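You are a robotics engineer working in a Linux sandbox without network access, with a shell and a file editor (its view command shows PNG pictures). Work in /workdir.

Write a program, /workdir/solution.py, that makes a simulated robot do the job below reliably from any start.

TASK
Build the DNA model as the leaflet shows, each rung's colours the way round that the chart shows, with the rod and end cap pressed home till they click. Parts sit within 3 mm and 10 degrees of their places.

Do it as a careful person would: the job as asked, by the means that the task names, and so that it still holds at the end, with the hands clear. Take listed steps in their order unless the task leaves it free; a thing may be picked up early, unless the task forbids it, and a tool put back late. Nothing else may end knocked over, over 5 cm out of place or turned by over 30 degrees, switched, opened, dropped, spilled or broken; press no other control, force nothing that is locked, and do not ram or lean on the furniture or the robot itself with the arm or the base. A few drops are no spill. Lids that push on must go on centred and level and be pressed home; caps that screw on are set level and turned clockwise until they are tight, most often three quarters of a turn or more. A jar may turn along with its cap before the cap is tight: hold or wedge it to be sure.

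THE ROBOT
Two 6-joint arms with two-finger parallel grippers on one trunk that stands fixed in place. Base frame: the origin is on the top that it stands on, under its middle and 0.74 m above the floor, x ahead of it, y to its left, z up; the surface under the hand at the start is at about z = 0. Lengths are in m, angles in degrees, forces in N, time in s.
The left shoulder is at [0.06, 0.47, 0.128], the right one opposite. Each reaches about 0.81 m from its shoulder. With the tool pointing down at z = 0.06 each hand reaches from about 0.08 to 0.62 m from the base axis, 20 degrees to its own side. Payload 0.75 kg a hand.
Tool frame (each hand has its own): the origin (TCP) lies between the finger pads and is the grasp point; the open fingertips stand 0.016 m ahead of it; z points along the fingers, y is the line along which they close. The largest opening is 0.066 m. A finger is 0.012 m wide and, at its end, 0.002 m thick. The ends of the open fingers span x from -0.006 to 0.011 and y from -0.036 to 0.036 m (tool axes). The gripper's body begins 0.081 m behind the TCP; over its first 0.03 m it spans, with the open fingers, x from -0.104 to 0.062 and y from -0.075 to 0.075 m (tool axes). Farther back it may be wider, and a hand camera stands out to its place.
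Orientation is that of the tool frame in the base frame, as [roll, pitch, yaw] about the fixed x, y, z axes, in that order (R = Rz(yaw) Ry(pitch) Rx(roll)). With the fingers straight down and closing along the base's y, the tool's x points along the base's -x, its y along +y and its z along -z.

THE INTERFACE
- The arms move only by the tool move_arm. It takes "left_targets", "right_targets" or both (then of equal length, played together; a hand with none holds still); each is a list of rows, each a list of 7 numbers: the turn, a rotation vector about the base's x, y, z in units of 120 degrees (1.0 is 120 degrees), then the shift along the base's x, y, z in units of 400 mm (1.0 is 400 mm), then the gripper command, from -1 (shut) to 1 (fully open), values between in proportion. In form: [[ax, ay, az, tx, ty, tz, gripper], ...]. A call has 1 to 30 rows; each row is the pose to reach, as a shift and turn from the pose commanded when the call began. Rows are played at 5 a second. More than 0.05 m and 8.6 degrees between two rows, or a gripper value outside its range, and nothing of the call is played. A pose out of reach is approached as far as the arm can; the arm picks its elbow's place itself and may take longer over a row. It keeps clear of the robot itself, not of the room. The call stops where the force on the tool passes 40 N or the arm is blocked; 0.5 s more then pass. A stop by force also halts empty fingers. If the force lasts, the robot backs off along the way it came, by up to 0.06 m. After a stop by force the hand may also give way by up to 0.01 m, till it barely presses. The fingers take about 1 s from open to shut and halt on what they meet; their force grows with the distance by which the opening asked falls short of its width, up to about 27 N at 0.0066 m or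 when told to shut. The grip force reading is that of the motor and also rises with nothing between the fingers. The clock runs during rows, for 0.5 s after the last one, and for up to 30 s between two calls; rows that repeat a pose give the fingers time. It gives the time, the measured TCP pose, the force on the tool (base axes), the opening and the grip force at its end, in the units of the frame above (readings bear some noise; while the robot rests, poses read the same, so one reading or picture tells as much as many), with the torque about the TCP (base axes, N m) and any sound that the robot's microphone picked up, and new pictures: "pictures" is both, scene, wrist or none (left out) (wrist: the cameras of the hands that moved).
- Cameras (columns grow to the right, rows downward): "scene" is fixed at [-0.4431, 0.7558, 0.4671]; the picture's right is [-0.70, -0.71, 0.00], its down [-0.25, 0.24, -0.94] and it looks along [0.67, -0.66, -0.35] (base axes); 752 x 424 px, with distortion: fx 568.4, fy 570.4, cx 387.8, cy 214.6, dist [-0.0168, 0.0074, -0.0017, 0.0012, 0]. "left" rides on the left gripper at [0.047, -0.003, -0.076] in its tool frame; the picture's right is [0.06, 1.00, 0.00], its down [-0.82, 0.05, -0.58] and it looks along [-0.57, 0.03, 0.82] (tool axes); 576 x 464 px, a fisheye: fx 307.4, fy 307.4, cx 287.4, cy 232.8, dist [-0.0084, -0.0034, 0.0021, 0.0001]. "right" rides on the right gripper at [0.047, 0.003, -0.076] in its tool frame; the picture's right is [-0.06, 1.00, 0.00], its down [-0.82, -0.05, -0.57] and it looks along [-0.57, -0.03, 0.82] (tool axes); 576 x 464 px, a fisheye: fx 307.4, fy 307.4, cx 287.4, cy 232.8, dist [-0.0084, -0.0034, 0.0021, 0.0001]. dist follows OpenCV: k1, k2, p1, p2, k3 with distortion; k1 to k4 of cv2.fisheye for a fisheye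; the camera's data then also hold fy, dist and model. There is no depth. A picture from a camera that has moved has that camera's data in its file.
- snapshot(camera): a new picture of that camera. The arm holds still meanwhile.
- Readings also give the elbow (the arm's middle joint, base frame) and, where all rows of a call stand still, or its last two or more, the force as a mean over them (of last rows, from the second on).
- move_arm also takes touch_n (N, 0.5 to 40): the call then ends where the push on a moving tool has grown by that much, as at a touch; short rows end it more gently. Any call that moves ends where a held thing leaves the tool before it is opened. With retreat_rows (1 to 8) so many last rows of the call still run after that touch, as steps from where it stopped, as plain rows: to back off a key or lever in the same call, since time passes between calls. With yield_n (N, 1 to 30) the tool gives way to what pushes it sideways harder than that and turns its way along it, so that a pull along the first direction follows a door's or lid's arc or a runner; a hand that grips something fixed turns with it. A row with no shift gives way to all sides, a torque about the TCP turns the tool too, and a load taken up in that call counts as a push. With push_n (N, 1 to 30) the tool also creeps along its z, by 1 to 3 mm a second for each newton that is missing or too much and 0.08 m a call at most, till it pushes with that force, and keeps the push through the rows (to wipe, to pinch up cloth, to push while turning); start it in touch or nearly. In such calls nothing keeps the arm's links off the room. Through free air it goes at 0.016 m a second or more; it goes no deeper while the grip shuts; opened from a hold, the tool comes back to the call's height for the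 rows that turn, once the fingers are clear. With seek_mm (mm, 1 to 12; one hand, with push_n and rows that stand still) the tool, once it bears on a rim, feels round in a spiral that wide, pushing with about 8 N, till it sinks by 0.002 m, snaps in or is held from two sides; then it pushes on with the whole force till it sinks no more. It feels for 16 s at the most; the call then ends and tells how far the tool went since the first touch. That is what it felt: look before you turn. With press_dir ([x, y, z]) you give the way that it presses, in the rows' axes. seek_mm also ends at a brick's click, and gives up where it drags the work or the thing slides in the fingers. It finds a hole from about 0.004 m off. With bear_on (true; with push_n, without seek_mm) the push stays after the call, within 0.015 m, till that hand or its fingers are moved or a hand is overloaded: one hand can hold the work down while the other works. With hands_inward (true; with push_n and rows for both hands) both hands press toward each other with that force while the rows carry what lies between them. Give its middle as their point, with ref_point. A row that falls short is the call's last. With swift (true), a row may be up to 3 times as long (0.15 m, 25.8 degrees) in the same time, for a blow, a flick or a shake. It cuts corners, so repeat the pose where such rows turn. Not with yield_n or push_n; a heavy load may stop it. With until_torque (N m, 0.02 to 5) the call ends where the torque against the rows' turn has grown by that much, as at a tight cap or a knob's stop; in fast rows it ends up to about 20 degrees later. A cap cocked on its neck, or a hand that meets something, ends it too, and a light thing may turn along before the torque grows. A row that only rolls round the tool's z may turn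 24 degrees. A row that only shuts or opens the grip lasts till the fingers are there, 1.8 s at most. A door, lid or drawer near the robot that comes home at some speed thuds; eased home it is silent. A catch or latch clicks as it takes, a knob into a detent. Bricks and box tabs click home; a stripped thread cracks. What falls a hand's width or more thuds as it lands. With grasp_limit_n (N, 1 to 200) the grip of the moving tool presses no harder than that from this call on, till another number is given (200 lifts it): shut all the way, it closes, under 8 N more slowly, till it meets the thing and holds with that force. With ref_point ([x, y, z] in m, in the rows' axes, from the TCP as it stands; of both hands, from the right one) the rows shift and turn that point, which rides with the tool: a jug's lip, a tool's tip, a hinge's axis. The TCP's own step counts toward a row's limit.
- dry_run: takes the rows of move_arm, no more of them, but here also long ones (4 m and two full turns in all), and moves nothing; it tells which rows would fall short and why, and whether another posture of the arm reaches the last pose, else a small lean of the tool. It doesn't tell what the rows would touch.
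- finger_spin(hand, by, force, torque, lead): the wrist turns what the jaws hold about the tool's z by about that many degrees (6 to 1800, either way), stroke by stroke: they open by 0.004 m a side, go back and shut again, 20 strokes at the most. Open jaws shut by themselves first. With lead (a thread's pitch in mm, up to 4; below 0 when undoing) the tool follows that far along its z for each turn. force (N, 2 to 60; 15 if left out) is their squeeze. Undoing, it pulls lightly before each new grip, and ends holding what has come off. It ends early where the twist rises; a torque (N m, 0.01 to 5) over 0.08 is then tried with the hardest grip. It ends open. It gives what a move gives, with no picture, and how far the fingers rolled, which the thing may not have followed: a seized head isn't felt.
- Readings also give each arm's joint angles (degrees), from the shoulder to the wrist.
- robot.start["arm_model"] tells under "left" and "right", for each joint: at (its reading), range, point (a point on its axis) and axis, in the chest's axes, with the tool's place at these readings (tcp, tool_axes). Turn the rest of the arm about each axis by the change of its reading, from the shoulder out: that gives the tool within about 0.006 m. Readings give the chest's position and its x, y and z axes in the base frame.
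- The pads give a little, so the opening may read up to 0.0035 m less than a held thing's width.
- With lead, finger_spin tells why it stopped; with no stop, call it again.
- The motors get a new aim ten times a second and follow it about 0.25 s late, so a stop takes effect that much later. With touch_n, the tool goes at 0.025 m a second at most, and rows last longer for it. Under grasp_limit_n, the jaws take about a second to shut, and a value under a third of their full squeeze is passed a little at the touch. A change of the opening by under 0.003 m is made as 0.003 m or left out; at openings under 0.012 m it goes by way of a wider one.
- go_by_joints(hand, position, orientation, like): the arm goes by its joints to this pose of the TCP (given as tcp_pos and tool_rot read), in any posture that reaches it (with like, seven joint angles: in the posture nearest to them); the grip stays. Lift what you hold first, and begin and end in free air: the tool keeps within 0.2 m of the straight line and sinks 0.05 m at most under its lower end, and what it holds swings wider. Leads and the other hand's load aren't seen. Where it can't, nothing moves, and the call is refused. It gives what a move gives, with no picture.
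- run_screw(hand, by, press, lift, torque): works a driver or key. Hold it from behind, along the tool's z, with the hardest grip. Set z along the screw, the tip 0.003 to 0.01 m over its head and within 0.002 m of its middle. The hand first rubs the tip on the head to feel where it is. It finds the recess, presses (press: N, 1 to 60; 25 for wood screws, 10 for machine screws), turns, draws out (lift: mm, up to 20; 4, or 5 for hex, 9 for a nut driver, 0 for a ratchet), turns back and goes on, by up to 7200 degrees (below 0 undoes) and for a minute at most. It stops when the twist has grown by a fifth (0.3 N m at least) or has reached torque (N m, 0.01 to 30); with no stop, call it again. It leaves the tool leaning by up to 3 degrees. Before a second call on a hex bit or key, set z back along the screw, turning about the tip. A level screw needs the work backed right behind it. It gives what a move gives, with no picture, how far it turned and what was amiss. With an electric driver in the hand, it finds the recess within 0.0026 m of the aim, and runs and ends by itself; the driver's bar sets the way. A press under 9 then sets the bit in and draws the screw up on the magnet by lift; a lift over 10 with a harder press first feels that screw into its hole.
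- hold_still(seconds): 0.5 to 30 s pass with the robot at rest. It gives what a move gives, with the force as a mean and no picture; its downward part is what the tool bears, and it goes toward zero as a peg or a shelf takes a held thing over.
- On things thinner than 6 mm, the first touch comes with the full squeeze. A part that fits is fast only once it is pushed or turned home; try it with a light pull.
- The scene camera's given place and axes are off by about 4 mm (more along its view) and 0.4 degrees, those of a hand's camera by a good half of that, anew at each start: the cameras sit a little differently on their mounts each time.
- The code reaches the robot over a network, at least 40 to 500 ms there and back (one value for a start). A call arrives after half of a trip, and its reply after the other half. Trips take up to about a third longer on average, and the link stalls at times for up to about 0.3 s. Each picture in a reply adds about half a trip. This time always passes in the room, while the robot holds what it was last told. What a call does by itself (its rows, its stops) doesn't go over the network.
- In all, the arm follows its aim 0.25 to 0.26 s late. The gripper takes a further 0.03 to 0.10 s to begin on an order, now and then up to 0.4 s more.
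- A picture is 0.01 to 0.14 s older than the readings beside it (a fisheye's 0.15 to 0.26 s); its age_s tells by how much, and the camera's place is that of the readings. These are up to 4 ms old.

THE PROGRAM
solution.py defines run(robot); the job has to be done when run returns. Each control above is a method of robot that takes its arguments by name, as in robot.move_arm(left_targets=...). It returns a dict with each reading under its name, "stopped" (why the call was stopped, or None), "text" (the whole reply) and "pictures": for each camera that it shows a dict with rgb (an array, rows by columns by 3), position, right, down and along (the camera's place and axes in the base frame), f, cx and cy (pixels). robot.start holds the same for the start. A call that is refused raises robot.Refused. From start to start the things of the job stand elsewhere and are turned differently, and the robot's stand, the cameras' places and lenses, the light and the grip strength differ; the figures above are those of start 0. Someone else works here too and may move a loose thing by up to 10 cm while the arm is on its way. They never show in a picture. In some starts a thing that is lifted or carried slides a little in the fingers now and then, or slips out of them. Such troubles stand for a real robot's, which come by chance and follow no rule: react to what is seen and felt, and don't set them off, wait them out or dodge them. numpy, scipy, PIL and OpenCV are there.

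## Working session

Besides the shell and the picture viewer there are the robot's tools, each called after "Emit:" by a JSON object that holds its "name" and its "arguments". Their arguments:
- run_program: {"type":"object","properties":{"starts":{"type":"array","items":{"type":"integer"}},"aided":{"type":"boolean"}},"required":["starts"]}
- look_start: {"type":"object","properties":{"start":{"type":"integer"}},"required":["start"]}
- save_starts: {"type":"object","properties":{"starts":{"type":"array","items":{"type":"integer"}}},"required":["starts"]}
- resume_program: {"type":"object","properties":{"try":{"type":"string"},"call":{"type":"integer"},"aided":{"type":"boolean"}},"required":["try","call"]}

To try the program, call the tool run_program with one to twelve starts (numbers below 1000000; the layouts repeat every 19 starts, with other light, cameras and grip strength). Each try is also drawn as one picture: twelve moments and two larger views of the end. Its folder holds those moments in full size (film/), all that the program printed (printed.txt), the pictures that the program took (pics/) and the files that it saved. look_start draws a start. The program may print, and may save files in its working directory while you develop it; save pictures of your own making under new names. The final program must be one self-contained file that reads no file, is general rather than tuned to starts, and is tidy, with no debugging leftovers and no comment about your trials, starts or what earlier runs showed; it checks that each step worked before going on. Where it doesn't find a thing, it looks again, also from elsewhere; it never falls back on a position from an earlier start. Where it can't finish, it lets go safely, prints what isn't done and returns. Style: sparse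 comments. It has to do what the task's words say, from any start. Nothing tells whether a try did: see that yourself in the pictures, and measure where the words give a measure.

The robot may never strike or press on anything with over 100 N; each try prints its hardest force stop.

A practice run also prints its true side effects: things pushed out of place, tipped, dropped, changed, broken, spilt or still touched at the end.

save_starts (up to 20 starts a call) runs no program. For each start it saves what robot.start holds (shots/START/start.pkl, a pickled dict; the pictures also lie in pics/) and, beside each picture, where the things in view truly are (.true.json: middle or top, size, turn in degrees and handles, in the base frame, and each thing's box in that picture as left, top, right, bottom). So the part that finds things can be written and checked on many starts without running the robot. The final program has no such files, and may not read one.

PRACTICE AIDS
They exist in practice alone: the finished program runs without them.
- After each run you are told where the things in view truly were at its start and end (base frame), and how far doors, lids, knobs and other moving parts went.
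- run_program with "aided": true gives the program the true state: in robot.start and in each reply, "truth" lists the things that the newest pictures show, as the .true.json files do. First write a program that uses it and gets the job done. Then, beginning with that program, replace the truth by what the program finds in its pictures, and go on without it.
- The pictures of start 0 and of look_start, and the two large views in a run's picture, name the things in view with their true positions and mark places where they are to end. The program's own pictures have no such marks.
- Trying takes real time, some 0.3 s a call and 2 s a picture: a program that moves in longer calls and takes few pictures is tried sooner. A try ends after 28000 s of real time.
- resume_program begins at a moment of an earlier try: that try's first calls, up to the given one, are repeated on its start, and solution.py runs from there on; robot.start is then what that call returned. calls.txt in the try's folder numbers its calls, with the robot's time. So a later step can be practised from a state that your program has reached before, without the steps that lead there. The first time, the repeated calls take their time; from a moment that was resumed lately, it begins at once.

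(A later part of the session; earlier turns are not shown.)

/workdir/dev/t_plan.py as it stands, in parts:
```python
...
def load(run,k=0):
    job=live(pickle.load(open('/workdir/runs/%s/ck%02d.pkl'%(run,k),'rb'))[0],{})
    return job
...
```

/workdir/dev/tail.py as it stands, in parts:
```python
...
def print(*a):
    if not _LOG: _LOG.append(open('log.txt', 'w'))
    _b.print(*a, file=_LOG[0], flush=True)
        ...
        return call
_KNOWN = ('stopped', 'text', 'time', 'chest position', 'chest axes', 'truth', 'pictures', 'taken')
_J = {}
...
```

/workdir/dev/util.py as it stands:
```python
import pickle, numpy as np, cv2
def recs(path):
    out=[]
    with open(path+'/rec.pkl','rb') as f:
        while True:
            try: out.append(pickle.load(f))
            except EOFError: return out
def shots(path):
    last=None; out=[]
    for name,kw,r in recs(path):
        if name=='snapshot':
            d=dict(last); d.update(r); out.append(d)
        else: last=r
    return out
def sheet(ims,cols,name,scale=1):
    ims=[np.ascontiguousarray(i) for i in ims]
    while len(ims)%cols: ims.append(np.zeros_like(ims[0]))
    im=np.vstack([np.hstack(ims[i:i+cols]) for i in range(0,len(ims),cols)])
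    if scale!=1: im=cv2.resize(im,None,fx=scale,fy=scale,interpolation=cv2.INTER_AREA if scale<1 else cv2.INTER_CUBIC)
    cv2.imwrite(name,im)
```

View /workdir/runs/022_start0/film.png

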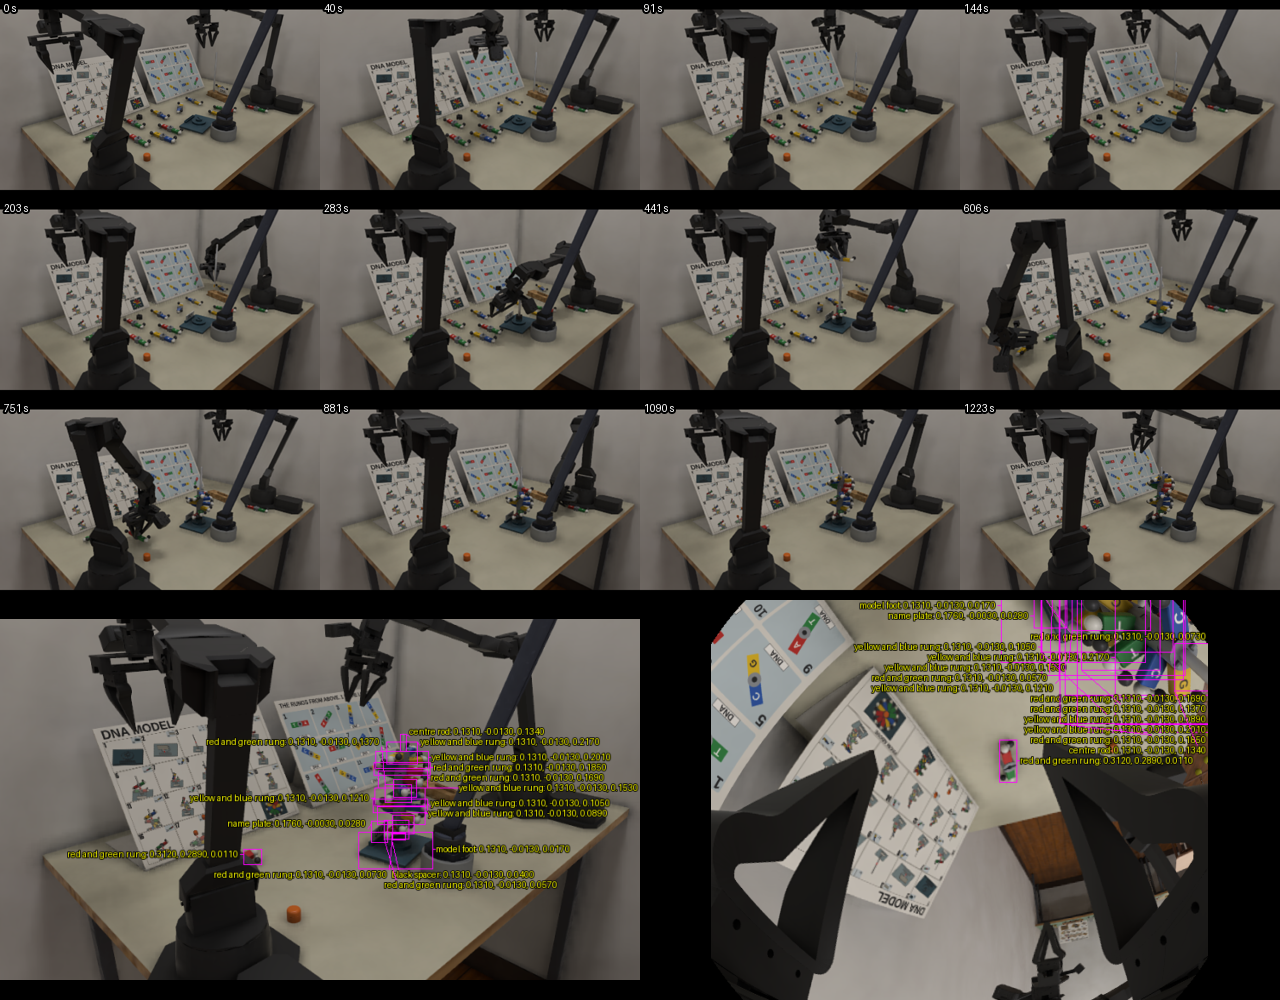

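```bash
cd /workdir; sed -i "s/_KNOWN = ('stopped', /_KNOWN = ('hardest press of base, trunk or arm so far', 'stops so far', 'stopped', /" dev/tail.py; f() { grep -vE "REPLY [0-9]+ \{'hardest press[^}]*'stops so far': [0-9]+\}" $1 | cut -c1-260; }; f runs/022_start0/log.txt | sed -n 1,40p;  f runs/022_start0/log.txt | grep -nE 'TROUBLE|LOST|STEP|SEARCH|REPLY|  move '
```

```text
   glide left 50 [-1.8  0.2 -0.9] 0.1 [ 2.8 -0.8  2.7] [ 0.06 -0.34  0.33  0.    0.1   0.06]
   glide right 65 [ 1.3 -0.2  0.5] 0.17 [2.3 2.7 3.2] [-0.26 -0.34  0.2   0.01  0.1  -0.16]
locate foot 1.06
  ways [(0.8791946308724832, 524), (0.8838951310861424, 472)]
locate holder 0.82
  ways [(0.6704035874439462, 299), (0.7450549450549451, 339)]
calibration 106 0.23327691065578635
TRUE foot [0.131, -0.013] 101 | 
STEP 0 plate after call 50 t 94
  plan plate ends 15 merit -1
  move plate right (0, 116, (0, 0, 24)) [ 0.231 -0.362  0.026] [ 0.081 -0.023  0.011] True
   REPLY 51 {'the right upper arm leant on something, up to 41 N': '', 'hardest press of base, trunk or arm so far': '32 N', 'stops so far': 1, 'stopped in row 9 (right hand)': 'the arm was blocked (upper arm on something outside); the commanded pose is now th
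time: 105.8
left_tcp_pos: [0.3011, 0.4201, 0.3245]
left_tool_rot: [-179.7, 0.2, -179.5]
left_wrist_force: [0.2, -0.3, -0.5]
left_moment: [0.01, 0.06, 0.0]
left_grip_width: 0.066
left_gripper_force: 0.0
left_joint angles: [11.5, -18.8, 0.0, 90.7, 0.3, 107.8, 12.0]
left_elbow: [0.021, 0.478, 0.4309]
right_tcp_pos: [0.2249, -0.3528, 0.1764]
right_tool_rot: [-177.3, 23.5, 167.3]
right_wrist_force: [-0.3, -1.8, -2.2]
right_moment: [0.07, 0.02, 0.04]
right_grip_width: 0.066
right_gripper_force: 0.1
right_joint angles: [58.1, -35.8, 0.0, 134.7, -23.7, 76.9, 75.9]
right_elbow: [-0.007, -0.5778, 0.4059]
right joints allow a turn about the tool's z of: [100.0, -250.0]
the right upper arm leant on something, up to 41 N
chest position: [0.0, 0.0, 0.1279]
chest axes: [[1.0, 0.0, 0.0], [0.0, 1.0, 0.0], [0.0, 0.0, 1.0]]
hardest press of base, trunk or arm so far: 32 N
stops so far: 1
stopped in row 9 (right hand): the arm was blocked (upper arm on something outside); the commanded pose is now the measured one
  TROUBLE plate stopped in row 9 (right hand): the arm was blocked (upper arm on something outside); the commanded pose is now the measured one
TRUE foot [0.131, -0.013] 101 | 
   REPLY 53 {'the right upper arm leant on something, up to 14 N': '', 'hardest press of base, trunk or arm so far': '32 N', 'stops so far': 1}
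   glide right 20 [-0.4 -1.2  0.2] 0.23 [ 1.8  2.3 -2.5] [-0.1  -0.29 -0.24  0.12  0.08 -0.2 ]
9:STEP 0 plate after call 50 t 94
11:  move plate right (0, 116, (0, 0, 24)) [ 0.231 -0.362  0.026] [ 0.081 -0.023  0.011] True
12:   REPLY 51 {'the right upper arm leant on something, up to 41 N': '', 'hardest press of base, trunk or arm so far': '32 N', 'stops so far': 1, 'stopped in row 9 (right hand)': 'the arm was blocked (upper arm on something outside); the commanded pose is now th
37:  TROUBLE plate stopped in row 9 (right hand): the arm was blocked (upper arm on something outside); the commanded pose is now the measured one
39:   REPLY 53 {'the right upper arm leant on something, up to 14 N': '', 'hardest press of base, trunk or arm so far': '32 N', 'stops so far': 1}
41:   REPLY 54 {'the right upper arm leant on something, up to 20 N': '', 'hardest press of base, trunk or arm so far': '32 N', 'stops so far': 1}
46:  SEARCH [('cap', 0.09, 0.32), ('red', 0.02, -0.34), ('red', 0.13, -0.23), ('red', 0.18, 0.11), ('red', 0.2, 0.27), ('red', 0.32, 0.19), ('red', 0.35, 0.36), ('spacer', 0.36, 0.13), ('yellow', 0.11, -0.15), ('yellow', 0.15, 0.18), ('yellow', 0.3, -0.08), ('yel
48:  move plate right (0, 90, (-16, 0, 24)) [ 0.231 -0.364  0.026] [ 0.172 -0.005  0.011] True
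76:STEP 1 rod after call 101 t 186
78:  move rod right (0, 44, (0, 0, 42)) [ 0.299 -0.38   0.008] [ 0.127 -0.012  0.01 ] True
103:   REPLY 124 {'heard': 'snap', 'hardest press of base, trunk or arm so far': '32 N', 'stops so far': 1}
110:STEP 2 spacer after call 128 t 228
112:  move spacer right (96, 48, (0, 0, 12.5)) [0.358 0.128 0.   ] [ 0.127 -0.012  0.028] True
116:  move spacer right (60, 48, (0, 0, 12.5)) [ 0.36   0.128 -0.   ] [ 0.127 -0.012  0.028] True
147:STEP 3 red after call 154 t 269
149:  move red right (4, 60, (0, 0, 12.5)) [0.176 0.114 0.   ] [-0.012 -0.192  0.   ] False
165:  move red right (11, 48, (0, 0, 12.5)) [-0.013 -0.191  0.   ] [ 0.128 -0.013  0.045] True
194:STEP 4 red after call 198 t 356
196:  move red right (176, 48, (0, 0, 12.5)) [ 0.135 -0.233  0.   ] [ 0.128 -0.014  0.061] True
227:STEP 5 yellow after call 226 t 410
229:  move yellow right (-4, 48, (0, 0, 12.5)) [ 0.111 -0.152  0.   ] [ 0.128 -0.013  0.077] True
259:STEP 6 yellow after call 252 t 462
261:  move yellow left (197, 48, (0, 0, 12.5)) [0.149 0.182 0.   ] [ 0.128 -0.012  0.093] True
289:STEP 7 yellow after call 276 t 503
291:  move yellow right (184, 75, (0, 0, 12.5)) [ 0.298 -0.084  0.   ] [ 0.308 -0.064  0.   ] False
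304:  move yellow left (176, 48, (0, 0, 12.5)) [ 0.309 -0.064  0.   ] [ 0.127 -0.014  0.11 ] True
316:  TROUBLE yellow its place is out of reach
321:  SEARCH [('cap', 0.09, 0.32), ('red', 0.02, -0.34), ('red', 0.2, 0.27), ('red', 0.32, 0.19), ('red', 0.35, 0.36), ('yellow', 0.31, -0.21), ('yellow', 0.31, 0.04), ('yellow', 0.31, 0.42), ('yellow', 0.33, -0.51)]
323:  move yellow left (176, 48, (0, 0, 12.5)) [0.306 0.424 0.297] [0.34 0.48 0.  ] False
330:  move yellow left (191, 48, (0, 0, 12.5)) [0.343 0.479 0.   ] [ 0.127 -0.014  0.11 ] True
358:STEP 8 red after call 351 t 638
360:  move red left (11, 48, (0, 0, 12.5)) [0.321 0.188 0.   ] [ 0.126 -0.014  0.125] True
390:STEP 9 yellow after call 377 t 686
392:  move yellow right (184, 48, (0, 0, 12.5)) [ 0.332 -0.513  0.   ] [ 0.127 -0.014  0.14 ] True
420:STEP 10 red after call 402 t 732
422:  move red left (4, 75, (0, 0, 12.5)) [0.2   0.265 0.   ] [0.276 0.128 0.   ] False
435:  move red right (-4, 48, (0, 0, 12.5)) [0.277 0.129 0.   ] [ 0.127 -0.013  0.157] True
463:STEP 11 red after call 441 t 803
465:  move red left (-4, 48, (0, 0, 12.5)) [0.347 0.359 0.   ] [ 0.127 -0.012  0.173] True
473:   REPLY 451 {'hardest press of base, trunk or arm so far': '32 N', 'stops so far': 1, 'stopped in row 5 (left hand)': 'the held thing left the tool; the commanded pose is now the measured one'}
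497:  TROUBLE red stopped in row 5 (left hand): the held thing left the tool; the commanded pose is now the measured one
499:  LOST red [0.364 0.233 0.098] 0.0
502:  SEARCH [('cap', 0.09, 0.32), ('red', 0.02, -0.34), ('yellow', 0.31, -0.21), ('yellow', 0.31, 0.04)]
504:  move red right (-90, 52, (47.5, 16.5, 17)) [ 0.023 -0.343 -0.   ] [-0.044 -0.256  0.   ] False
518:  move red right (191, 48, (0, 0, 12.5)) [-0.044 -0.256  0.   ] [ 0.127 -0.013  0.174] True
547:STEP 12 yellow after call 515 t 934
549:  move yellow right (176, 48, (0, 0, 12.5)) [ 0.308 -0.208  0.   ] [ 0.127 -0.013  0.187] True
577:STEP 13 yellow after call 538 t 972
579:  move yellow left (4, 90, (0, 0, 12.5)) [0.312 0.042 0.   ] [0.308 0.032 0.   ] False
593:  move yellow right (11, 48, (0, 0, 12.5)) [0.308 0.033 0.   ] [ 0.127 -0.014  0.203] True
630:STEP 14 red after call 586 t 1056
631:  TROUBLE red it is not in sight
635:  SEARCH [('cap', 0.09, 0.32)]
636:  TROUBLE red it is not in sight
640:  SEARCH [('cap', 0.09, 0.32)]
641:  TROUBLE red it is not in sight
645:  SEARCH [('cap', 0.09, 0.32)]
646:  TROUBLE red it is not in sight
650:  SEARCH [('cap', 0.09, 0.32)]
651:  TROUBLE red it is not in sight
```

```bash
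cd /workdir; f() { grep -vE "REPLY [0-9]+ \{'hardest press[^}]*'stops so far': [0-9]+\}" $1 | cut -c1-200; }; f runs/022_start0/log.txt | sed -n '289,330p;463,503p'; python - <<'E'
import pickle
f=open('/workdir/runs/022_start0/rec.pkl','rb')
n=0
while True:
    try: name,kw,r=pickle.load(f)
    except EOFError: break
    if n in (451,452,453,454,455,456,457,458,460) and 'truth' in r:
        print(n,name,[ (t) for t in r['truth'] if 'red' in t['name'] and t['centre'][1]>.2])
    n+=1
E
```

```text
STEP 7 yellow after call 276 t 503
  plan yellow ends 15 merit 8
  move yellow right (184, 75, (0, 0, 12.5)) [ 0.298 -0.084  0.   ] [ 0.308 -0.064  0.   ] False
   279 fit yellow share 0.68 109 [ 0.9  0.1  0.  -0.   0.  -0.2]
   glide right 43 [1.1 0.7 1.8] 0.43 [0.  0.7 2.1] [ 0.27  0.74  0.11  0.03  0.1  -0.2 ]
   glide right 5 [ 2.1 -0.6  1.7] 0.27 [-2.  -2.4  0.3] [ 0.21  0.71 -0.33 -0.12  0.01 -0.15]
   glide right 3 [-0.1  0.  -0.3] 0.2 [-2.  -2.6  0.8] [ 0.27  0.75 -0.33 -0.13 -0.09 -0.03]
   glide right 4 [-0.6 -0.9  0.6] 0.19 [0.1 0.6 2.5] [ 0.25  0.68  0.33 -0.01 -0.04  0.2 ]
   opening 0.0268 [-0.2  0.9  0.9 -0.1 -0.2 -0. ]
   glide right 20 [-0.1  0.3  2.9] 0.46 [-0.2 -0.2 -2.9] [ 0.12 -0.74 -0.3   0.03  0.1   0.06]
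   glide right 19 [ 0.5 -0.4 -1.1] 0.46 [1.1 1.3 1.8] [-0.27  0.86  0.16  0.02  0.08  0.18]
   glide right 9 [0.8 1.2 2.3] 0.6 [ 0.  -0.5  0.2] [-0.27  0.74  0.33  0.13 -0.1   0.09]
   glide right 4 [-0.5 -0.2  0.9] 0.37 [1.  2.5 3.1] [-0.18  0.87  0.27  0.02  0.06 -0.2 ]
   glide right 60 [-0.6  0.3 -1.4] 0.32 [-3.3 -7.3 -0.9] [ 0.27  0.88 -0.33  0.04  0.09 -0.19]
  plan yellow ends 15 merit 13
  move yellow left (176, 48, (0, 0, 12.5)) [ 0.309 -0.064  0.   ] [ 0.127 -0.014  0.11 ] True
   294 fit yellow share 0.63 104 [-0.5  0.5 -0.1 -0.  -0.   0.1]
   glide left 48 [0.  2.6 0.9] 0.33 [-3.4  5.   1.2] [-0.16  0.69 -0.16 -0.13  0.05  0.2 ]
   glide left 5 [-0.8  0.4  0.4] 0.73 [-3.1  3.4  0.5] [-0.27  0.77 -0.33  0.13  0.1   0.1 ]
   glide left 5 [-1.5 -0.5  1.8] 0.17 [-3.8  5.1  1.2] [-0.27  0.74 -0.28  0.08 -0.08 -0.2 ]
   glide left 4 [0.7 0.3 0.7] 0.52 [-2.7  4.5  0.6] [-0.25  0.81 -0.33  0.07 -0.04 -0.16]
   opening 0.0268 [ 0.7 -0.1  1.4  0.2  0.1 -0.4]
   glide left 140 [ 1.4  1.4 -0.6] 0.83 [ 1.7 -1.2 -3.1] [-0.05 -0.79 -0.33  0.1   0.1  -0.2 ]
   glide left 23 [ 1.9 -0.6 -0.7] 0.36 [ 2.1 -5.   2.3] [-0.16 -0.52  0.33 -0.13 -0.1   0.2 ]
   top [-0.25  1.5 ] 0.68 0.37 41
   303 fit yellow share 0.90 120 [-0.5  0.5 -9.  -0.7  0.1  0.4]
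   HOLD yellow True [ 6.3 -0.7 -5.6 -0.8  0.1 -0.2]
  TROUBLE yellow its place is out of reach
TRUE foot [0.131, -0.013] 101 | nam:z11,a180,t0,d46 bla:z30,a144,t0,d0 red:z46,a0,t0,d0 red:z62,a215,t0,d0 yel:z78,a71,t0,d0 yel:z94,a288,t0,d0 cen:z12,a180,t0,d0 yel:z273,a325,t1,d48
   glide left 20 [-0.3  0.4  4.2] 0.48 [-1.2  4.9 -3.4] [-0.09  0.48 -0.33  0.07  0.1  -0.2 ]
locate foot 0.52
  ways [(0.6545768566493955, 758), (0.42897460018814676, 456)]
  SEARCH [('cap', 0.09, 0.32), ('red', 0.02, -0.34), ('red', 0.2, 0.27), ('red', 0.32, 0.19), ('red', 0.35, 0.36), ('yellow', 0.31, -0.21), ('yellow', 0.31, 0.04), ('yellow', 0.31, 0.42), ('yellow', 0
  plan yellow ends 15 merit 8
  move yellow left (176, 48, (0, 0, 12.5)) [0.306 0.424 0.297] [0.34 0.48 0.  ] False
   glide left 18 [ 1.1 -0.5 -0.7] 0.69 [0.3 0.3 2.4] [-0.27  0.49  0.3  -0.13 -0.1   0.2 ]
   glide left 17 [-0.7 -0.8  1. ] 0.23 [0.6 0.2 2. ] [-0.27  0.39  0.33 -0.03 -0.02 -0.  ]
   glide left 7 [-2.   0.2 -2.5] 0.67 [-1.7  2.5 12.4] [-0.27  0.5   0.33  0.11 -0.1   0.12]
   glide left 9 [-3.2  1.  -4.9] 1.19 [-1.9  2.7 19.3] [-0.27  0.51  0.33  0.13 -0.1   0.04]
   glide left 60 [6.1 1.7 7.8] 1.41 [-0.4 -1.4 -3.3] [ 0.27 -0.49 -0.33 -0.13  0.1  -0.2 ]
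  plan yellow ends 15 merit 13
  move yellow left (191, 48, (0, 0, 12.5)) [0.343 0.479 0.   ] [ 0.127 -0.014  0.11 ] True
STEP 11 red after call 441 t 803
  plan red ends 15 merit 17
  move red left (-4, 48, (0, 0, 12.5)) [0.347 0.359 0.   ] [ 0.127 -0.012  0.173] True
   444 fit red share 0.57 114 [ 0.6 -0.7  0.   0.  -0.   0.3]
   glide left 46 [ 0.4 -1.4  1.6] 0.59 [1.5 0.6 2. ] [-0.27  0.41  0.33 -0.13 -0.1   0.2 ]
   glide left 7 [0.8 0.9 0.6] 0.28 [0.7 0.8 1.5] [-0.17  0.55  0.25 -0.09  0.02  0.2 ]
   glide left 4 [0.1 0.5 0.8] 0.52 [0.9 1.  2.4] [-0.23  0.55  0.11  0.08  0.1  -0.11]
   glide left 3 [ 1.3 -0.   0.4] 0.25 [-2.9 -0.6  2. ] [-0.27  0.55 -0.33 -0.13 -0.1  -0.2 ]
   opening 0.0268 [-0.2  1.1  0.8 -0.3 -0.1  0.1]
   glide left 20 [-0.3  0.3  0.1] 0.59 [-0.3 -0.1 -3.7] [-0.13 -0.54 -0.16  0.01 -0.1  -0.19]
   REPLY 451 {'hardest press of base, trunk or arm so far': '32 N', 'stops so far': 1, 'stopped in row 5 (left hand)': 'the held thing left the tool; the commanded pose is now the measured one'}
time: 822.4
left_tcp_pos: [0.3653, 0.2446, 0.1078]
left_tool_rot: [177.6, -43.7, -108.3]
left_wrist_force: [-1.7, -0.3, -0.1]
left_moment: [-0.03, -0.07, 0.02]
left_grip_width: 0.0
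left_gripper_force: 21.3
left_joint angles: [15.2, 10.9, 0.0, 111.2, 46.5, 71.5, 65.0]
left_elbow: [0.171, 0.44, 0.4111]
right_tcp_pos: [0.3105, -0.4202, 0.3228]
right_tool_rot: [-178.5, 2.7, 179.4]
right_wrist_force: [0.2, 0.0, 1.2]
right_moment: [0.02, 0.05, 0.0]
right_grip_width: 0.0499
right_gripper_force: 0.1
right_joint angles: [12.9, -18.5, 0.0, 90.9, -2.1, 105.3, 12.8]
right_elbow: [0.0218, -0.479, 0.4311]
left joints allow a turn about the tool's z of: [240.0, -110.0]
chest position: [0.0, 0.0, 0.1279]
chest axes: [[1.0, 0.0, 0.0], [0.0, 1.0, 0.0], [0.0, 0.0, 1.0]]
hardest press of base, trunk or arm so far: 32 N
stops so far: 1
stopped in row 5 (left hand): the held thing left the tool; the commanded pose is now the measured one
  TROUBLE red stopped in row 5 (left hand): the held thing left the tool; the commanded pose is now the measured one
TRUE foot [0.131, -0.013] 101 | nam:z11,a180,t0,d46 bla:z30,a144,t0,d0 red:z46,a0,t0,d0 red:z62,a215,t0,d0 yel:z78,a71,t0,d0 yel:z94,a287,t0,d0 yel:z110,a323,t0,d0 cen:z12,a180,t0,d0 red:z125,a179,t0,
  LOST red [0.364 0.233 0.098] 0.0
locate foot 0.48
  ways [(0.7014925373134329, 940), (0.45407788390889053, 618)]
  SEARCH [('cap', 0.09, 0.32), ('red', 0.02, -0.34), ('yellow', 0.31, -0.21), ('yellow', 0.31, 0.04)]
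  plan red ends 15 merit -10
451 move_arm [{'name': 'red and green rung', 'centre': [0.312, 0.289, 0.011], 'size': [0.116, 0.045, 0.023], 'yaw': -96.0, 'tilt': 164, 'foot_top_z': [-0.01, 0.033]}]
452 hold_still [{'name': 'red and green rung', 'centre': [0.312, 0.289, 0.011], 'size': [0.116, 0.045, 0.023], 'yaw': -96.0, 'tilt': 164, 'foot_top_z': [-0.01, 0.033]}]
453 move_arm [{'name': 'red and green rung', 'centre': [0.312, 0.289, 0.011], 'size': [0.116, 0.045, 0.023], 'yaw': -96.0, 'tilt': 164, 'foot_top_z': [-0.01, 0.033]}]
454 snapshot [{'name': 'red and green rung', 'centre': [0.312, 0.289, 0.011], 'size': [0.116, 0.045, 0.023], 'yaw': -96.0, 'tilt': 164, 'foot_top_z': [-0.01, 0.033]}]
455 move_arm [{'name': 'red and green rung', 'centre': [0.312, 0.289, 0.011], 'size': [0.116, 0.045, 0.023], 'yaw': -96.0, 'tilt': 164, 'foot_top_z': [-0.01, 0.033]}]
456 snapshot [{'name': 'red and green rung', 'centre': [0.312, 0.289, 0.011], 'size': [0.116, 0.045, 0.023], 'yaw': -96.0, 'tilt': 164, 'foot_top_z': [-0.01, 0.033]}]
457 move_arm [{'name': 'red and green rung', 'centre': [0.312, 0.289, 0.011], 'size': [0.116, 0.045, 0.023], 'yaw': -96.0, 'tilt': 164, 'foot_top_z': [-0.01, 0.033]}]
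458 snapshot [{'name': 'red and green rung', 'centre': [0.312, 0.289, 0.011], 'size': [0.116, 0.045, 0.023], 'yaw': -96.0, 'tilt': 164, 'foot_top_z': [-0.01, 0.033]}]
460 snapshot [{'name': 'red and green rung', 'centre': [0.312, 0.289, 0.011], 'size': [0.116, 0.045, 0.023], 'yaw': -96.0, 'tilt': 164, 'foot_top_z': [-0.01, 0.033]}]
```

```bash
cd /workdir; grep -v 'hardest press' runs/022_start9/log.txt | cut -c1-250 | awk '/STEP 10 /,0' | grep -v glide | head -90
```

```text
STEP 10 red after call 345 t 706
  plan red ends 15 merit 12
  move red left (4, 48, (0, 0, 12.5)) [0.389 0.191 0.   ] [ 0.28  -0.061  0.157] True
   REPLY 346 {'head pan, tilt': [-2.1, 61.3]}
   REPLY 347 {'head pan, tilt': [-2.1, 61.3]}
   REPLY 348 {'head pan, tilt': [-2.1, 61.3]}
   REPLY 349 {'head pan, tilt': [-2.1, 61.3]}
   350 fit red share 0.72 119 [ 0.2  0.3  0.1  0.  -0.   0.1]
   REPLY 351 {'head pan, tilt': [-2.1, 61.3]}
   REPLY 352 {'head pan, tilt': [-2.1, 61.3]}
   REPLY 353 {'head pan, tilt': [-2.1, 61.3]}
   REPLY 354 {'head pan, tilt': [-2.1, 61.3]}
   REPLY 355 {'head pan, tilt': [-2.1, 61.3]}
   opening 0.0269 [ 1.2  0.8  0.3 -0.1  0.  -0.5]
   REPLY 356 {'head pan, tilt': [-2.1, 61.3]}
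   REPLY 357 {'head pan, tilt': [-2.1, 61.3]}
   REPLY 358 {'head pan, tilt': [-2.1, 61.3]}
   REPLY 359 {'head pan, tilt': [-2.1, 61.3]}
   top [-1.25  0.75] 0.55 0.27 45
   360 fit red share 0.92 131 [ 0.8 -0.   0.3  0.6 -0.1 -0.1]
   HOLD red True [ 0.4 -0.2 -0.  -0.4 -0.1 -0.5]
   REPLY 361 {'head pan, tilt': [-2.1, 61.3]}
   REPLY 362 {'head pan, tilt': [-2.1, 61.3]}
   REPLY 363 {'head pan, tilt': [-2.1, 61.3]}
   REPLY 364 {'head pan, tilt': [-2.1, 61.3]}
   REPLY 365 {'head pan, tilt': [-2.1, 61.3]}
   REPLY 366 {'head pan, tilt': [-2.1, 61.3]}
   SINK red [-0.1  1.1  0.8]
   REPLY 367 {'head pan, tilt': [-2.1, 61.3]}
   REPLY 368 {'head pan, tilt': [-2.1, 61.3]}
   REPLY 369 {'head pan, tilt': [-2.1, 61.3]}
   SINK red [ 0.7 -0.   2.9]
   REPLY 370 {'head pan, tilt': [-2.1, 61.3]}
   REPLY 371 {'head pan, tilt': [-2.1, 61.3]}
   372 fit foot share 0.84 336 [ 0.3 -1.  -0.7  0.   0.1  0.1]
   372 fit red share 0.77 90 [-0.2 -0.2  0.7  0.2  0.1 -0.2]
   CHECK red [-0.2 -0.2  0.7  0.1  0.1 -0.2] False
TRUE foot [0.282, -0.059] -178 | nam:z11,a180,t0,d46 bla:z30,a324,t0,d0 red:z46,a0,t0,d0 red:z62,a216,t0,d0 yel:z78,a72,t0,d0 yel:z94,a288,t0,d0 yel:z110,a323,t0,d0 cen:z12,a149,t0,d0 red:z126,a180,t0,d0 yel:z142,a216,t0,d0 red:z158,a72,t0,d1
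STEP 11 red after call 372 t 770
  plan red ends 15 merit 10
  move red left (-17, 48, (0, 0, 12.5)) [0.315 0.436 0.   ] [ 0.28  -0.06   0.173] True
   REPLY 373 {'head pan, tilt': [-2.1, 61.3]}
   REPLY 374 {'head pan, tilt': [-2.1, 61.3]}
   REPLY 375 {'head pan, tilt': [-2.1, 61.3]}
   376 fit red share 0.81 118 [-0.8 -0.4 -0.2  0.   0.   0.3]
   REPLY 377 {'head pan, tilt': [-2.1, 61.3]}
   REPLY 378 {'head pan, tilt': [-2.1, 61.3]}
   REPLY 379 {'head pan, tilt': [-2.1, 61.3]}
   REPLY 380 {'head pan, tilt': [-2.1, 61.3]}
   REPLY 381 {'head pan, tilt': [-2.1, 61.3]}
   opening 0.026 [ 0.9 -0.9 -0.3  0.1 -0.   0. ]
   REPLY 382 {'head pan, tilt': [-2.1, 61.3]}
   REPLY 383 {'head pan, tilt': [-2.1, 61.3]}
   REPLY 384 {'head pan, tilt': [-2.1, 61.3]}
   top [-1.   0.5] 0.54 0.34 45
   385 fit red share 0.88 120 [-0.6  0.3  1.   1.   1.1 -0.1]
   HOLD red True [ 0.5 -0.   0.7 -0.4  1.3 -0.5]
   REPLY 386 {'head pan, tilt': [-2.1, 61.3]}
   REPLY 387 {'head pan, tilt': [-2.1, 61.3]}
   REPLY 388 {'head pan, tilt': [-2.1, 61.3]}
   REPLY 389 {'head pan, tilt': [-2.1, 61.3]}
   REPLY 390 {'head pan, tilt': [-2.1, 61.3]}
   REPLY 391 {'head pan, tilt': [-2.1, 61.3]}
   SINK red [-0.4  0.3  2.3]
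   REPLY 392 {'head pan, tilt': [-2.1, 61.3]}
   REPLY 393 {'head pan, tilt': [-2.1, 61.3]}
   REPLY 394 {'head pan, tilt': [-2.1, 61.3]}
   SINK red [ 0.8 -0.   2.2]
   REPLY 395 {'head pan, tilt': [-2.1, 61.3]}
   REPLY 396 {'head pan, tilt': [-2.1, 61.3]}
   397 fit foot share 0.81 312 [ 0.1  0.2 -0.8  0.1  0.1  0.2]
   397 fit red share 0.59 73 [ 0.1 -0.1 -0.3  1.  -0.2  0.7]
   397 fit red share 0.59 72 [  0.1  -0.1  -0.2   1.   -0.3 -11.2]
   397 fit red share 0.27 34 [-0.9 -0.2  1.1 -0.7  0.2  5.3]
   397 fit red share 0.21 30 [ 0.3 -0.3 -0.8  0.3 -0.5  1.2]
   397 fit red share 0.27 30 [-1.5 -0.2  2.6 -0.7 -1.5  6.6]
   397 fit red share 0.17 26 [-0.3  0.5  0.9  1.  -0.2 -2.8]
   397 fit red share 0.32 38 [-1.2 -0.9  2.2 -1.1 -3.6 -0.2]
  TROUBLE red it is not on the model
TRUE foot [0.282, -0.059] -178 | nam:z11,a180,t0,d46 bla:z30,a324,t0,d0 red:z46,a0,t0,d0 red:z62,a216,t0,d0 yel:z78,a72,t0,d0 yel:z94,a288,t0,d0 yel:z109,a323,t0,d0 cen:z12,a149,t0,d0 red:z125,a180,t0,d0 yel:z141,a216,t0,d0 red:z157,a72,t0,d1 red:z17
   REPLY 398 {'head pan, tilt': [-2.1, 61.3]}
   REPLY 399 {'head pan, tilt': [-2.1, 61.3]}
   REPLY 401 {'head pan, tilt': [-2.1, 61.3]}
   REPLY 403 {'head pan, tilt': [-2.1, 61.3]}
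   REPLY 405 {'head pan, tilt': [-2.1, 61.3]}
   REPLY 407 {'head pan, tilt': [-2.1, 61.3]}
   REPLY 409 {'head pan, tilt': [-2.1, 61.3]}
   REPLY 411 {'head pan, tilt': [-2.1, 61.3]}
   REPLY 412 {'head pan, tilt': [-2.1, 61.3]}
   REPLY 414 {'head pan, tilt': [-2.1, 61.3]}
```

View /workdir/runs/022_start9/ov397_v.jpg

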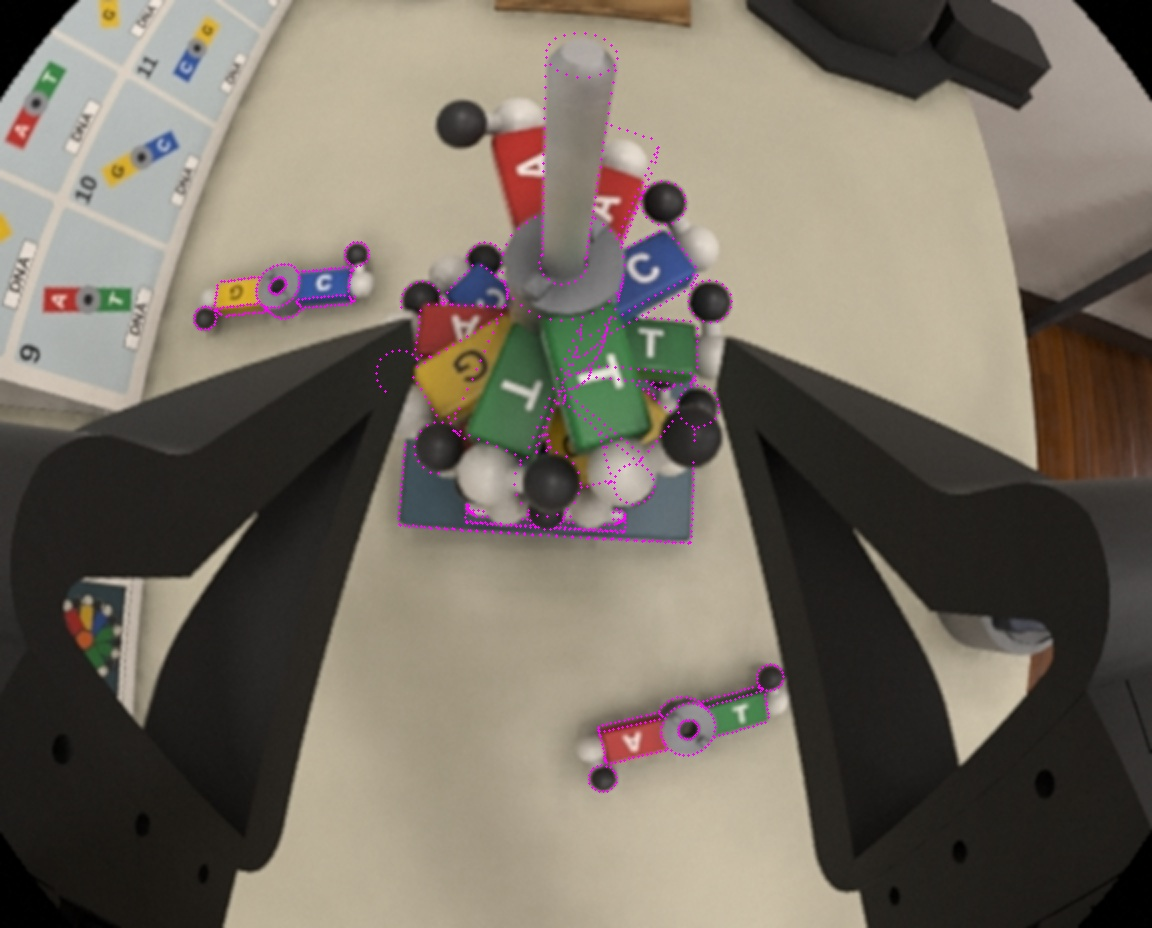

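```bash
cd /workdir; sed -i "s/_KNOWN = (/_KNOWN = ('head pan, tilt', /" dev/tail.py; cat dev/st.py dev/ov.py; for r in 0 3 4 9; do echo == $r; grep -E 'HOLD|CHECK' runs/022_start$r/log.txt | awk '{printf "%s; ", $0} END {print ""}' | sed 's/  */ /g' | cut -c1-2600; done; grep -c 'head pan' runs/*/log.txt | grep -v ':0'
```

```text
"""Loads a saved state with its view."""
import sys, pickle, glob, re
from util import *
exec(open('/workdir/dev/sol.py').read().split('def run(robot)')[0], globals())
_t = open('/workdir/dev/tail.py').read()
exec(_t[_t.index('def _live'):_t.index('class _Stop')], globals())
np.set_printoptions(suppress=True, linewidth=200)
_R = {}
live = _live
def state(run, n):
    path = '/workdir/runs/' + run
    if run not in _R: _R.clear(); _R[run] = recs(path)
    R = _R[run]
    f = sorted(glob.glob(path + '/st%03d_*.pkl' % n))[0]
    d, before, k, opening = pickle.load(open(f, 'rb'))
    job = _live(d, {})
    m = re.search(r"RESUME, STATES = \d+, '(.*)'", open(path + '/solution.py').read()).group(1)
    off = pickle.load(open(m, 'rb'))[2] if m else 0
    arm = job.arms[k]
    r = R[n - off][2]
    return job, arm, View(r['pictures'][arm.side], arm.geometry, opening), r.get('truth')
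def crop(v, P, half=45, S=4, gain=1):
    u, w = v.project(P)
    im = cv2.getRectSubPix(np.clip(v.rgb[:, :, ::-1] * gain, 0, 255).astype(np.uint8), (2 * half, 2 * half), (float(u), float(w)))
    return cv2.resize(im, None, fx=S, fy=S, interpolation=cv2.INTER_CUBIC)
import sys,cv2,numpy as np
# usage: ov.py cols scale y0 y1 x0 x1 run:n ...
cols,sc,y0,y1,x0,x1=int(sys.argv[1]),float(sys.argv[2]),*map(int,sys.argv[3:7])
ims=[]
for a in sys.argv[7:]:
    r,ns=a.split(':')
    for n in ns.split(','):
        im=cv2.imread('/workdir/runs/%s/ov%03d_v.jpg'%(r,int(n)))[y0:y1,x0:x1].copy()
        cv2.putText(im,r[-8:]+' '+n,(5,25),0,.8,(0,255,255),2); ims.append(im)
while len(ims)%cols: ims.append(ims[0]*0)
cv2.imwrite('/tmp/a.jpg',cv2.resize(np.vstack([np.hstack(ims[i:i+cols]) for i in range(0,len(ims),cols)]),None,fx=sc,fy=sc,interpolation=cv2.INTER_AREA))
== 0
 HOLD plate True [-0.1 -0.2 -0.6 -0. 1.6 -0. ]; CHECK plate [-0.4 0.1 0.2 4.7 0. 0. ] False; HOLD rod True [-0.3 -0.6 1.2 0. -0.2 0. ]; CHECK rod [ 0.1 0.7 -0. 0.8 -0.2 -0.1] True; HOLD spacer True [ 0.8 -0.7 0.3 -0. 0.2 -0. ]; CHECK spacer [-0.3 0.3 -0.6 -0.5 -0.2 0.7] False; HOLD red True [ 2. -0.6 -1.1 0.5 0.5 -0.5]; CHECK red [ 0.3 0.7 -1.4 0.4 -0.2 -0.6] False; HOLD red True [-1.1 -0.7 -1.7 -5.2 -0.2 5.2]; CHECK red [-0.3 -0.4 -1.1 0.2 0.1 -1.1] False; HOLD yellow True [ 1. -0.6 -1.7 -5. 0.2 4.8]; CHECK yellow [ 0.2 -0.1 -0.5 -0.4 -0.6 -2.2] False; HOLD yellow True [-0.5 -0.8 2.2 -0.2 0. -0.5]; CHECK yellow [-0.2 -0.1 -0.8 0.2 0.5 -0.2] False; HOLD yellow True [ 6.3 -0.7 -5.6 -0.8 0.1 -0.2]; HOLD yellow True [-0.5 -0.8 0.8 -0.2 0.2 -0.2]; CHECK yellow [-0.1 -0.5 -0.2 -0.1 0.3 -0.4] False; HOLD red True [ 1.7 -0.9 1. 0.1 0.8 -0.8]; CHECK red [-0.7 -0.1 0.5 -0.2 0.3 -0.7] False; HOLD yellow True [-0.1 -0.7 1.3 0.1 0.6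 0.2]; CHECK yellow [-0.3 0.1 -0.5 0.3 0.3 -0.1] False; HOLD red True [ 0.8 -0.6 -0.1 -0.4 0.3 -0.6]; CHECK red [ 0.1 0.4 0.4 -0.2 -1.3 0.1] False; HOLD red True [ 0.5 -0.6 -1.3 -0.3 0.6 -0.2]; CHECK red [ 0.5 0.7 0.5 -0.5 -0.1 0.3] False; HOLD yellow True [-0. -0.6 -0.1 -0.2 0.2 -0. ]; CHECK yellow [-0.1 0.2 -0.4 0.4 0.6 -1.6] False; HOLD yellow True [ 0.3 -0.7 0.2 0.4 -0.1 0.3]; HOLD yellow True [ 0.3 -0.7 0.2 0.7 -0. 0.4]; CHECK yellow [-0. 0.2 -0.3 0.1 0.1 0.1] False; 
== 3
 HOLD plate True [ 2.8 -0.5 0.7 -0. 1.2 -0.2]; CHECK plate [ 0.1 0.4 -1.3 -0. 0.8 0.1] False; HOLD rod True [ 0.7 -0.6 0.2 0.3 -0.3 0.3]; CHECK rod [-0.1 -0. -1. -0.2 -0. -0.2] True; HOLD spacer True [ 0.2 -0.5 -0. -0.2 0.5 -0.1]; CHECK spacer [ 0. -0. -0.3 0.1 0.5 -0.5] False; HOLD red True [ 0.9 -0.6 0.6 -0.1 0.5 -0.1]; CHECK red [-0.1 -0.2 0.4 1.2 -0.2 0.1] False; HOLD red True [-0.8 -0.7 -0. -0.3 0.3 -0.3]; CHECK red [-0. -0.2 -0.6 0.9 1. 1.5] False; HOLD yellow True [ 1.1 -0.7 -0. -0.6 0.5 0.4]; CHECK yellow [-0.5 0.1 -0.1 0.4 -0.3 -2. ] False; HOLD yellow True [ 0.7 -0.5 0.2 -0.7 0.6 0.1]; HOLD yellow True [ 0.7 -0.5 0.1 -1. 0.7 -0.1]; CHECK yellow [-0. 0.3 0. 0.8 -0.3 1. ] False; HOLD yellow True [ 0.3 -0.8 1.3 0.1 -0.1 0.3]; CHECK yellow [-0.4 -0.1 -0.4 0. 0.4 -0.4] False; HOLD red True [ 0. -0.5 1.7 -0.5 0.8 -0.3]; CHECK red [-0.5 -0.3 -0.2 -0.2 -0. -0.1] False; HOLD yellow True [ 0.5 -0.5 0.4 0. 0.3 -0.6]; CHECK yellow [-0.3 0.3 -0.1 0.9 -0.2 -0.2] False; HOLD red True [-0.3 -0.5 0.8 -0.7 0.4 -0.2]; CHECK red [ 0.4 0.4 -0.4 0.5 0.6 4.4] False; HOLD red True [ 1.8 -0.5 0.7 -0.6 0.7 -0. ]; CHECK red [ 0.1 0.2 0. -0.3 0.4 -0.7] False; HOLD yellow True [ 1. -0.8 1.2 -0. -0.1 -0.1]; CHECK yellow [ 0.1 0.1 -0.3 -0.2 -0.5 -1. ] False; HOLD yellow True [ 1.4 -0.8 1.3 0.3 0.3 -0.2]; HOLD yellow True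 [ 1.4 -0.8 1.3 0.4 0.4 -0.4]; CHECK yellow [-0.7 0.5 0.7 0. -0.2 -0.2] False; HOLD red True [-0.3 -0.4 1.6 -0.5 2.8 -0. ]; CHECK red [ 0.4 -0.4 -0.3 0.6 0.1 0.4] False; HOLD cap True [-0.5 -0.4 -0.5 -0.2 3. -0.1]; CHECK cap [-0. -0.1 -4.4 0.1 0.1 -0.5] True; 
== 4
 HOLD plate True [ 0.9 -0.6 -0.1 0.1 0.9 -0.2]; CHECK plate [ 0.6 0.4 -0.9 -0. 0.4 0.1] False; HOLD rod True [-2.5 -0.7 2.6 -0.1 0.4 -0.1]; HOLD rod True [-2.4 -0.7 2.7 0.2 1.7 0.2]; HOLD rod True [-2.4 -0.6 2.6 0.1 7.9 0.1]; HOLD rod True [-2.2 -0.7 2.7 0.1 8.1 0. ]; HOLD rod True [-2.1 -0.8 2.8 0.3 10.9 0.3]; HOLD rod True [-1.9 -0.8 2.8 0.3 12.4 0.3]; HOLD rod True [-1.9 -0.8 2.8 0.1 12.3 0.1]; HOLD rod True [-1.8 -0.8 2.8 0.2 12.7 0.2]; HOLD rod True [-1.7 -0.8 2.8 0.1 12.8 0.1]; HOLD rod True [-1.5 -0.8 2.9 0.1 13. 0.1]; CHECK rod [-0.1 -0.2 -0.5 0.2 -0.5 0.6] True; HOLD spacer True [ 1.2 -0.1 -0.3 -0. -4.9 -0. ]; CHECK spacer [ 0.4 -0.2 3. 0.6 0.7 -0.3] False; CHECK spacer [ 0.3 0.2 3.4 0.9 0.7 18.7] False; CHECK spacer [ 0. 0.1 -1.1 1.4 0.4 -0.2] False; HOLD red True [ 0.9 -0.7 1.5 -0.5 0.1 0. ]; CHECK red [-0.2 -0.1 -0.3 -0. 0.4 -0.2] False; HOLD red True [-0.5 0.2 2.3 -0.4 0.5 -0.2]; CHECK red [ 0.4 0.4 0.5 -0.6 -0. 0.3] False; HOLD yellow True [ 0.9 0.2 0.4 -0.4 0.7 -0.4]; CHECK yellow [-0.7 -0.1 0.5 0.1 -0.8 -0.5] False; HOLD yellow True [-0.7 0.3 2. -0.4 0.7 -0.5]; CHECK yellow [ 0.3 -0.2 -0.3 -0.3 0.6 -1.3] False; HOLD yellow True [ 1.1 -0.7 0.7 0.1 0.1 0. ]; CHECK yellow [-0.6 -0.2 -0.4 -0.2 0.1 0.1] False; HOLD red True [ 1.1 -0.7 1.4 -0.1 1.2 0.1]; CHECK red [-0.2 0.1 0.3 0.3 -0. -0. ] False; HOLD yellow True [ 0.2 0.2 0.4 -0.6 0.6 -0.1]; HOLD yellow True [ 0.2 0.2 0.5 -0.8 0.8 -0.3]; HOLD yellow True [ 0.2 0.2 0.6 -0.9 0.9 -0.3]; HOLD yellow True [ 0.2 0.2 0.6 -0.9 0.9 -0.3]; CHECK yellow [-0.1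 0.1 0.2 -0.4 0.1 -0. ] False; HOLD red True [ 0.6 0.2 1.5 -0.2 0.1 -0.5]; CHECK red [-0.8 -0.3 0.9 0. 0.1 -0.5] False; HOLD red True [-0.5 0.2 -1.1 -0.4 0.8 -0. ]; CHECK red [ 0.1 0.2 -0.4 0.9 -0.6 0.5] False; HOLD yellow True [ 3.1 -0.4 0.6 -1.6 0.4 1.3]; CHECK yellow [-0.2 -0.1 0.4 -2.1 0.1 0.7] False; HOLD yellow True [ 0.1 -0.7 0.5 -0.3 0.8 0.3]; CHECK yellow [ 0.2 0.2 -0.3 -0.5 0.2 -0.1] False; HOLD red True [ 3.8 0.7 1.4 -3.8 3.7 2.6]; HOLD red True [ 3.8 0.7 1.3 -4. 3.7 2.5]; HOLD red True [ 3.8 0.7 1.4 -4. 3.9 2.5]; HOLD red True [ 3.8 0.7 1.5 -4. 4. 2.5]; CHECK red [ 0.8 -0.9 -0.9 0.5 -0.9 0.9] False; HOLD cap True [ 1.2 0.2 -2.3 -0. 0.2 -0. ]; CHECK cap [ 0.1 -0.1 -4.8 0.2 0.8 0.3] False; 
== 9
 HOLD plate True [-0.3 0.2 2.3 -0. -0.4 0.1]; CHECK plate [ 0.1 0.5 -1. -1.5 0.7 0.3] False; HOLD rod True [ 0.2 0.2 1.2 -0.2 0.5 -0.2]; HOLD rod True [ 1.5 0.2 2.5 -0.5 3.2 -0.5]; HOLD rod True [11.1 0.3 -9.5 0.4 5.3 0.5]; HOLD rod True [11.2 0.3 -9.5 0.8 7.4 0.9]; CHECK rod [-0. -0.3 -0. 0.1 -0.3 0. ] True; HOLD spacer True [ 1.3 -0.4 -0.6 0.5 -1.3 0.4]; CHECK spacer [-0. -0. -0.5 0.4 0.6 0.2] False; HOLD red True [ 0.9 0.2 0.8 2.2 0.6 -3.3]; CHECK red [-0.2 0.2 -1.3 -1.2 0.6 -0.4] False; HOLD red True [ 2.4 0.3 0.6 -0. 0.7 -0.4]; CHECK red [-0.1 0.2 -0.2 0.4 -0.4 -0.2] False; HOLD yellow True [ 0.1 -0.2 1.1 0.1 0.2 -0.5]; CHECK yellow [ 0.2 -0.4 0.4 0.1 -0.7 -0.1] False; HOLD yellow True [-0.5 0.3 -0.2 0.2 -0.3 0.1]; CHECK yellow [-0.1 -0.2 0.1 -0.2 -0.5 -0.4] False; HOLD yellow True [ 1. 0.3 0.7 -0.3 -0. -0.4]; CHECK yellow [ 0.1 -0. -0.1 -1. 0.2 -0.1] False; HOLD red True [-0.1 -0. 0.6 -0.5 1.2 -0.2]; CHECK red [-0.3 0. -0.1 1. -0.1 -1.9] False; HOLD yellow True [ 1.1 0.3 1.4 -0.5 -0.2 0.2]; CHECK yellow [-0.3 0. 0.4 -0.5 -0.4 0.5] False; HOLD red True [ 0.4 -0.2 -0.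 -0.4 -0.1 -0.5]; CHECK red [-0.2 -0.2 0.7 0.1 0.1 -0.2] False; HOLD red True [ 0.5 -0. 0.7 -0.4 1.3 -0.5]; HOLD red True [ 1.4 0.4 -1.5 -2.2 2.5 2.3]; 
runs/022_start9/log.txt:478
```

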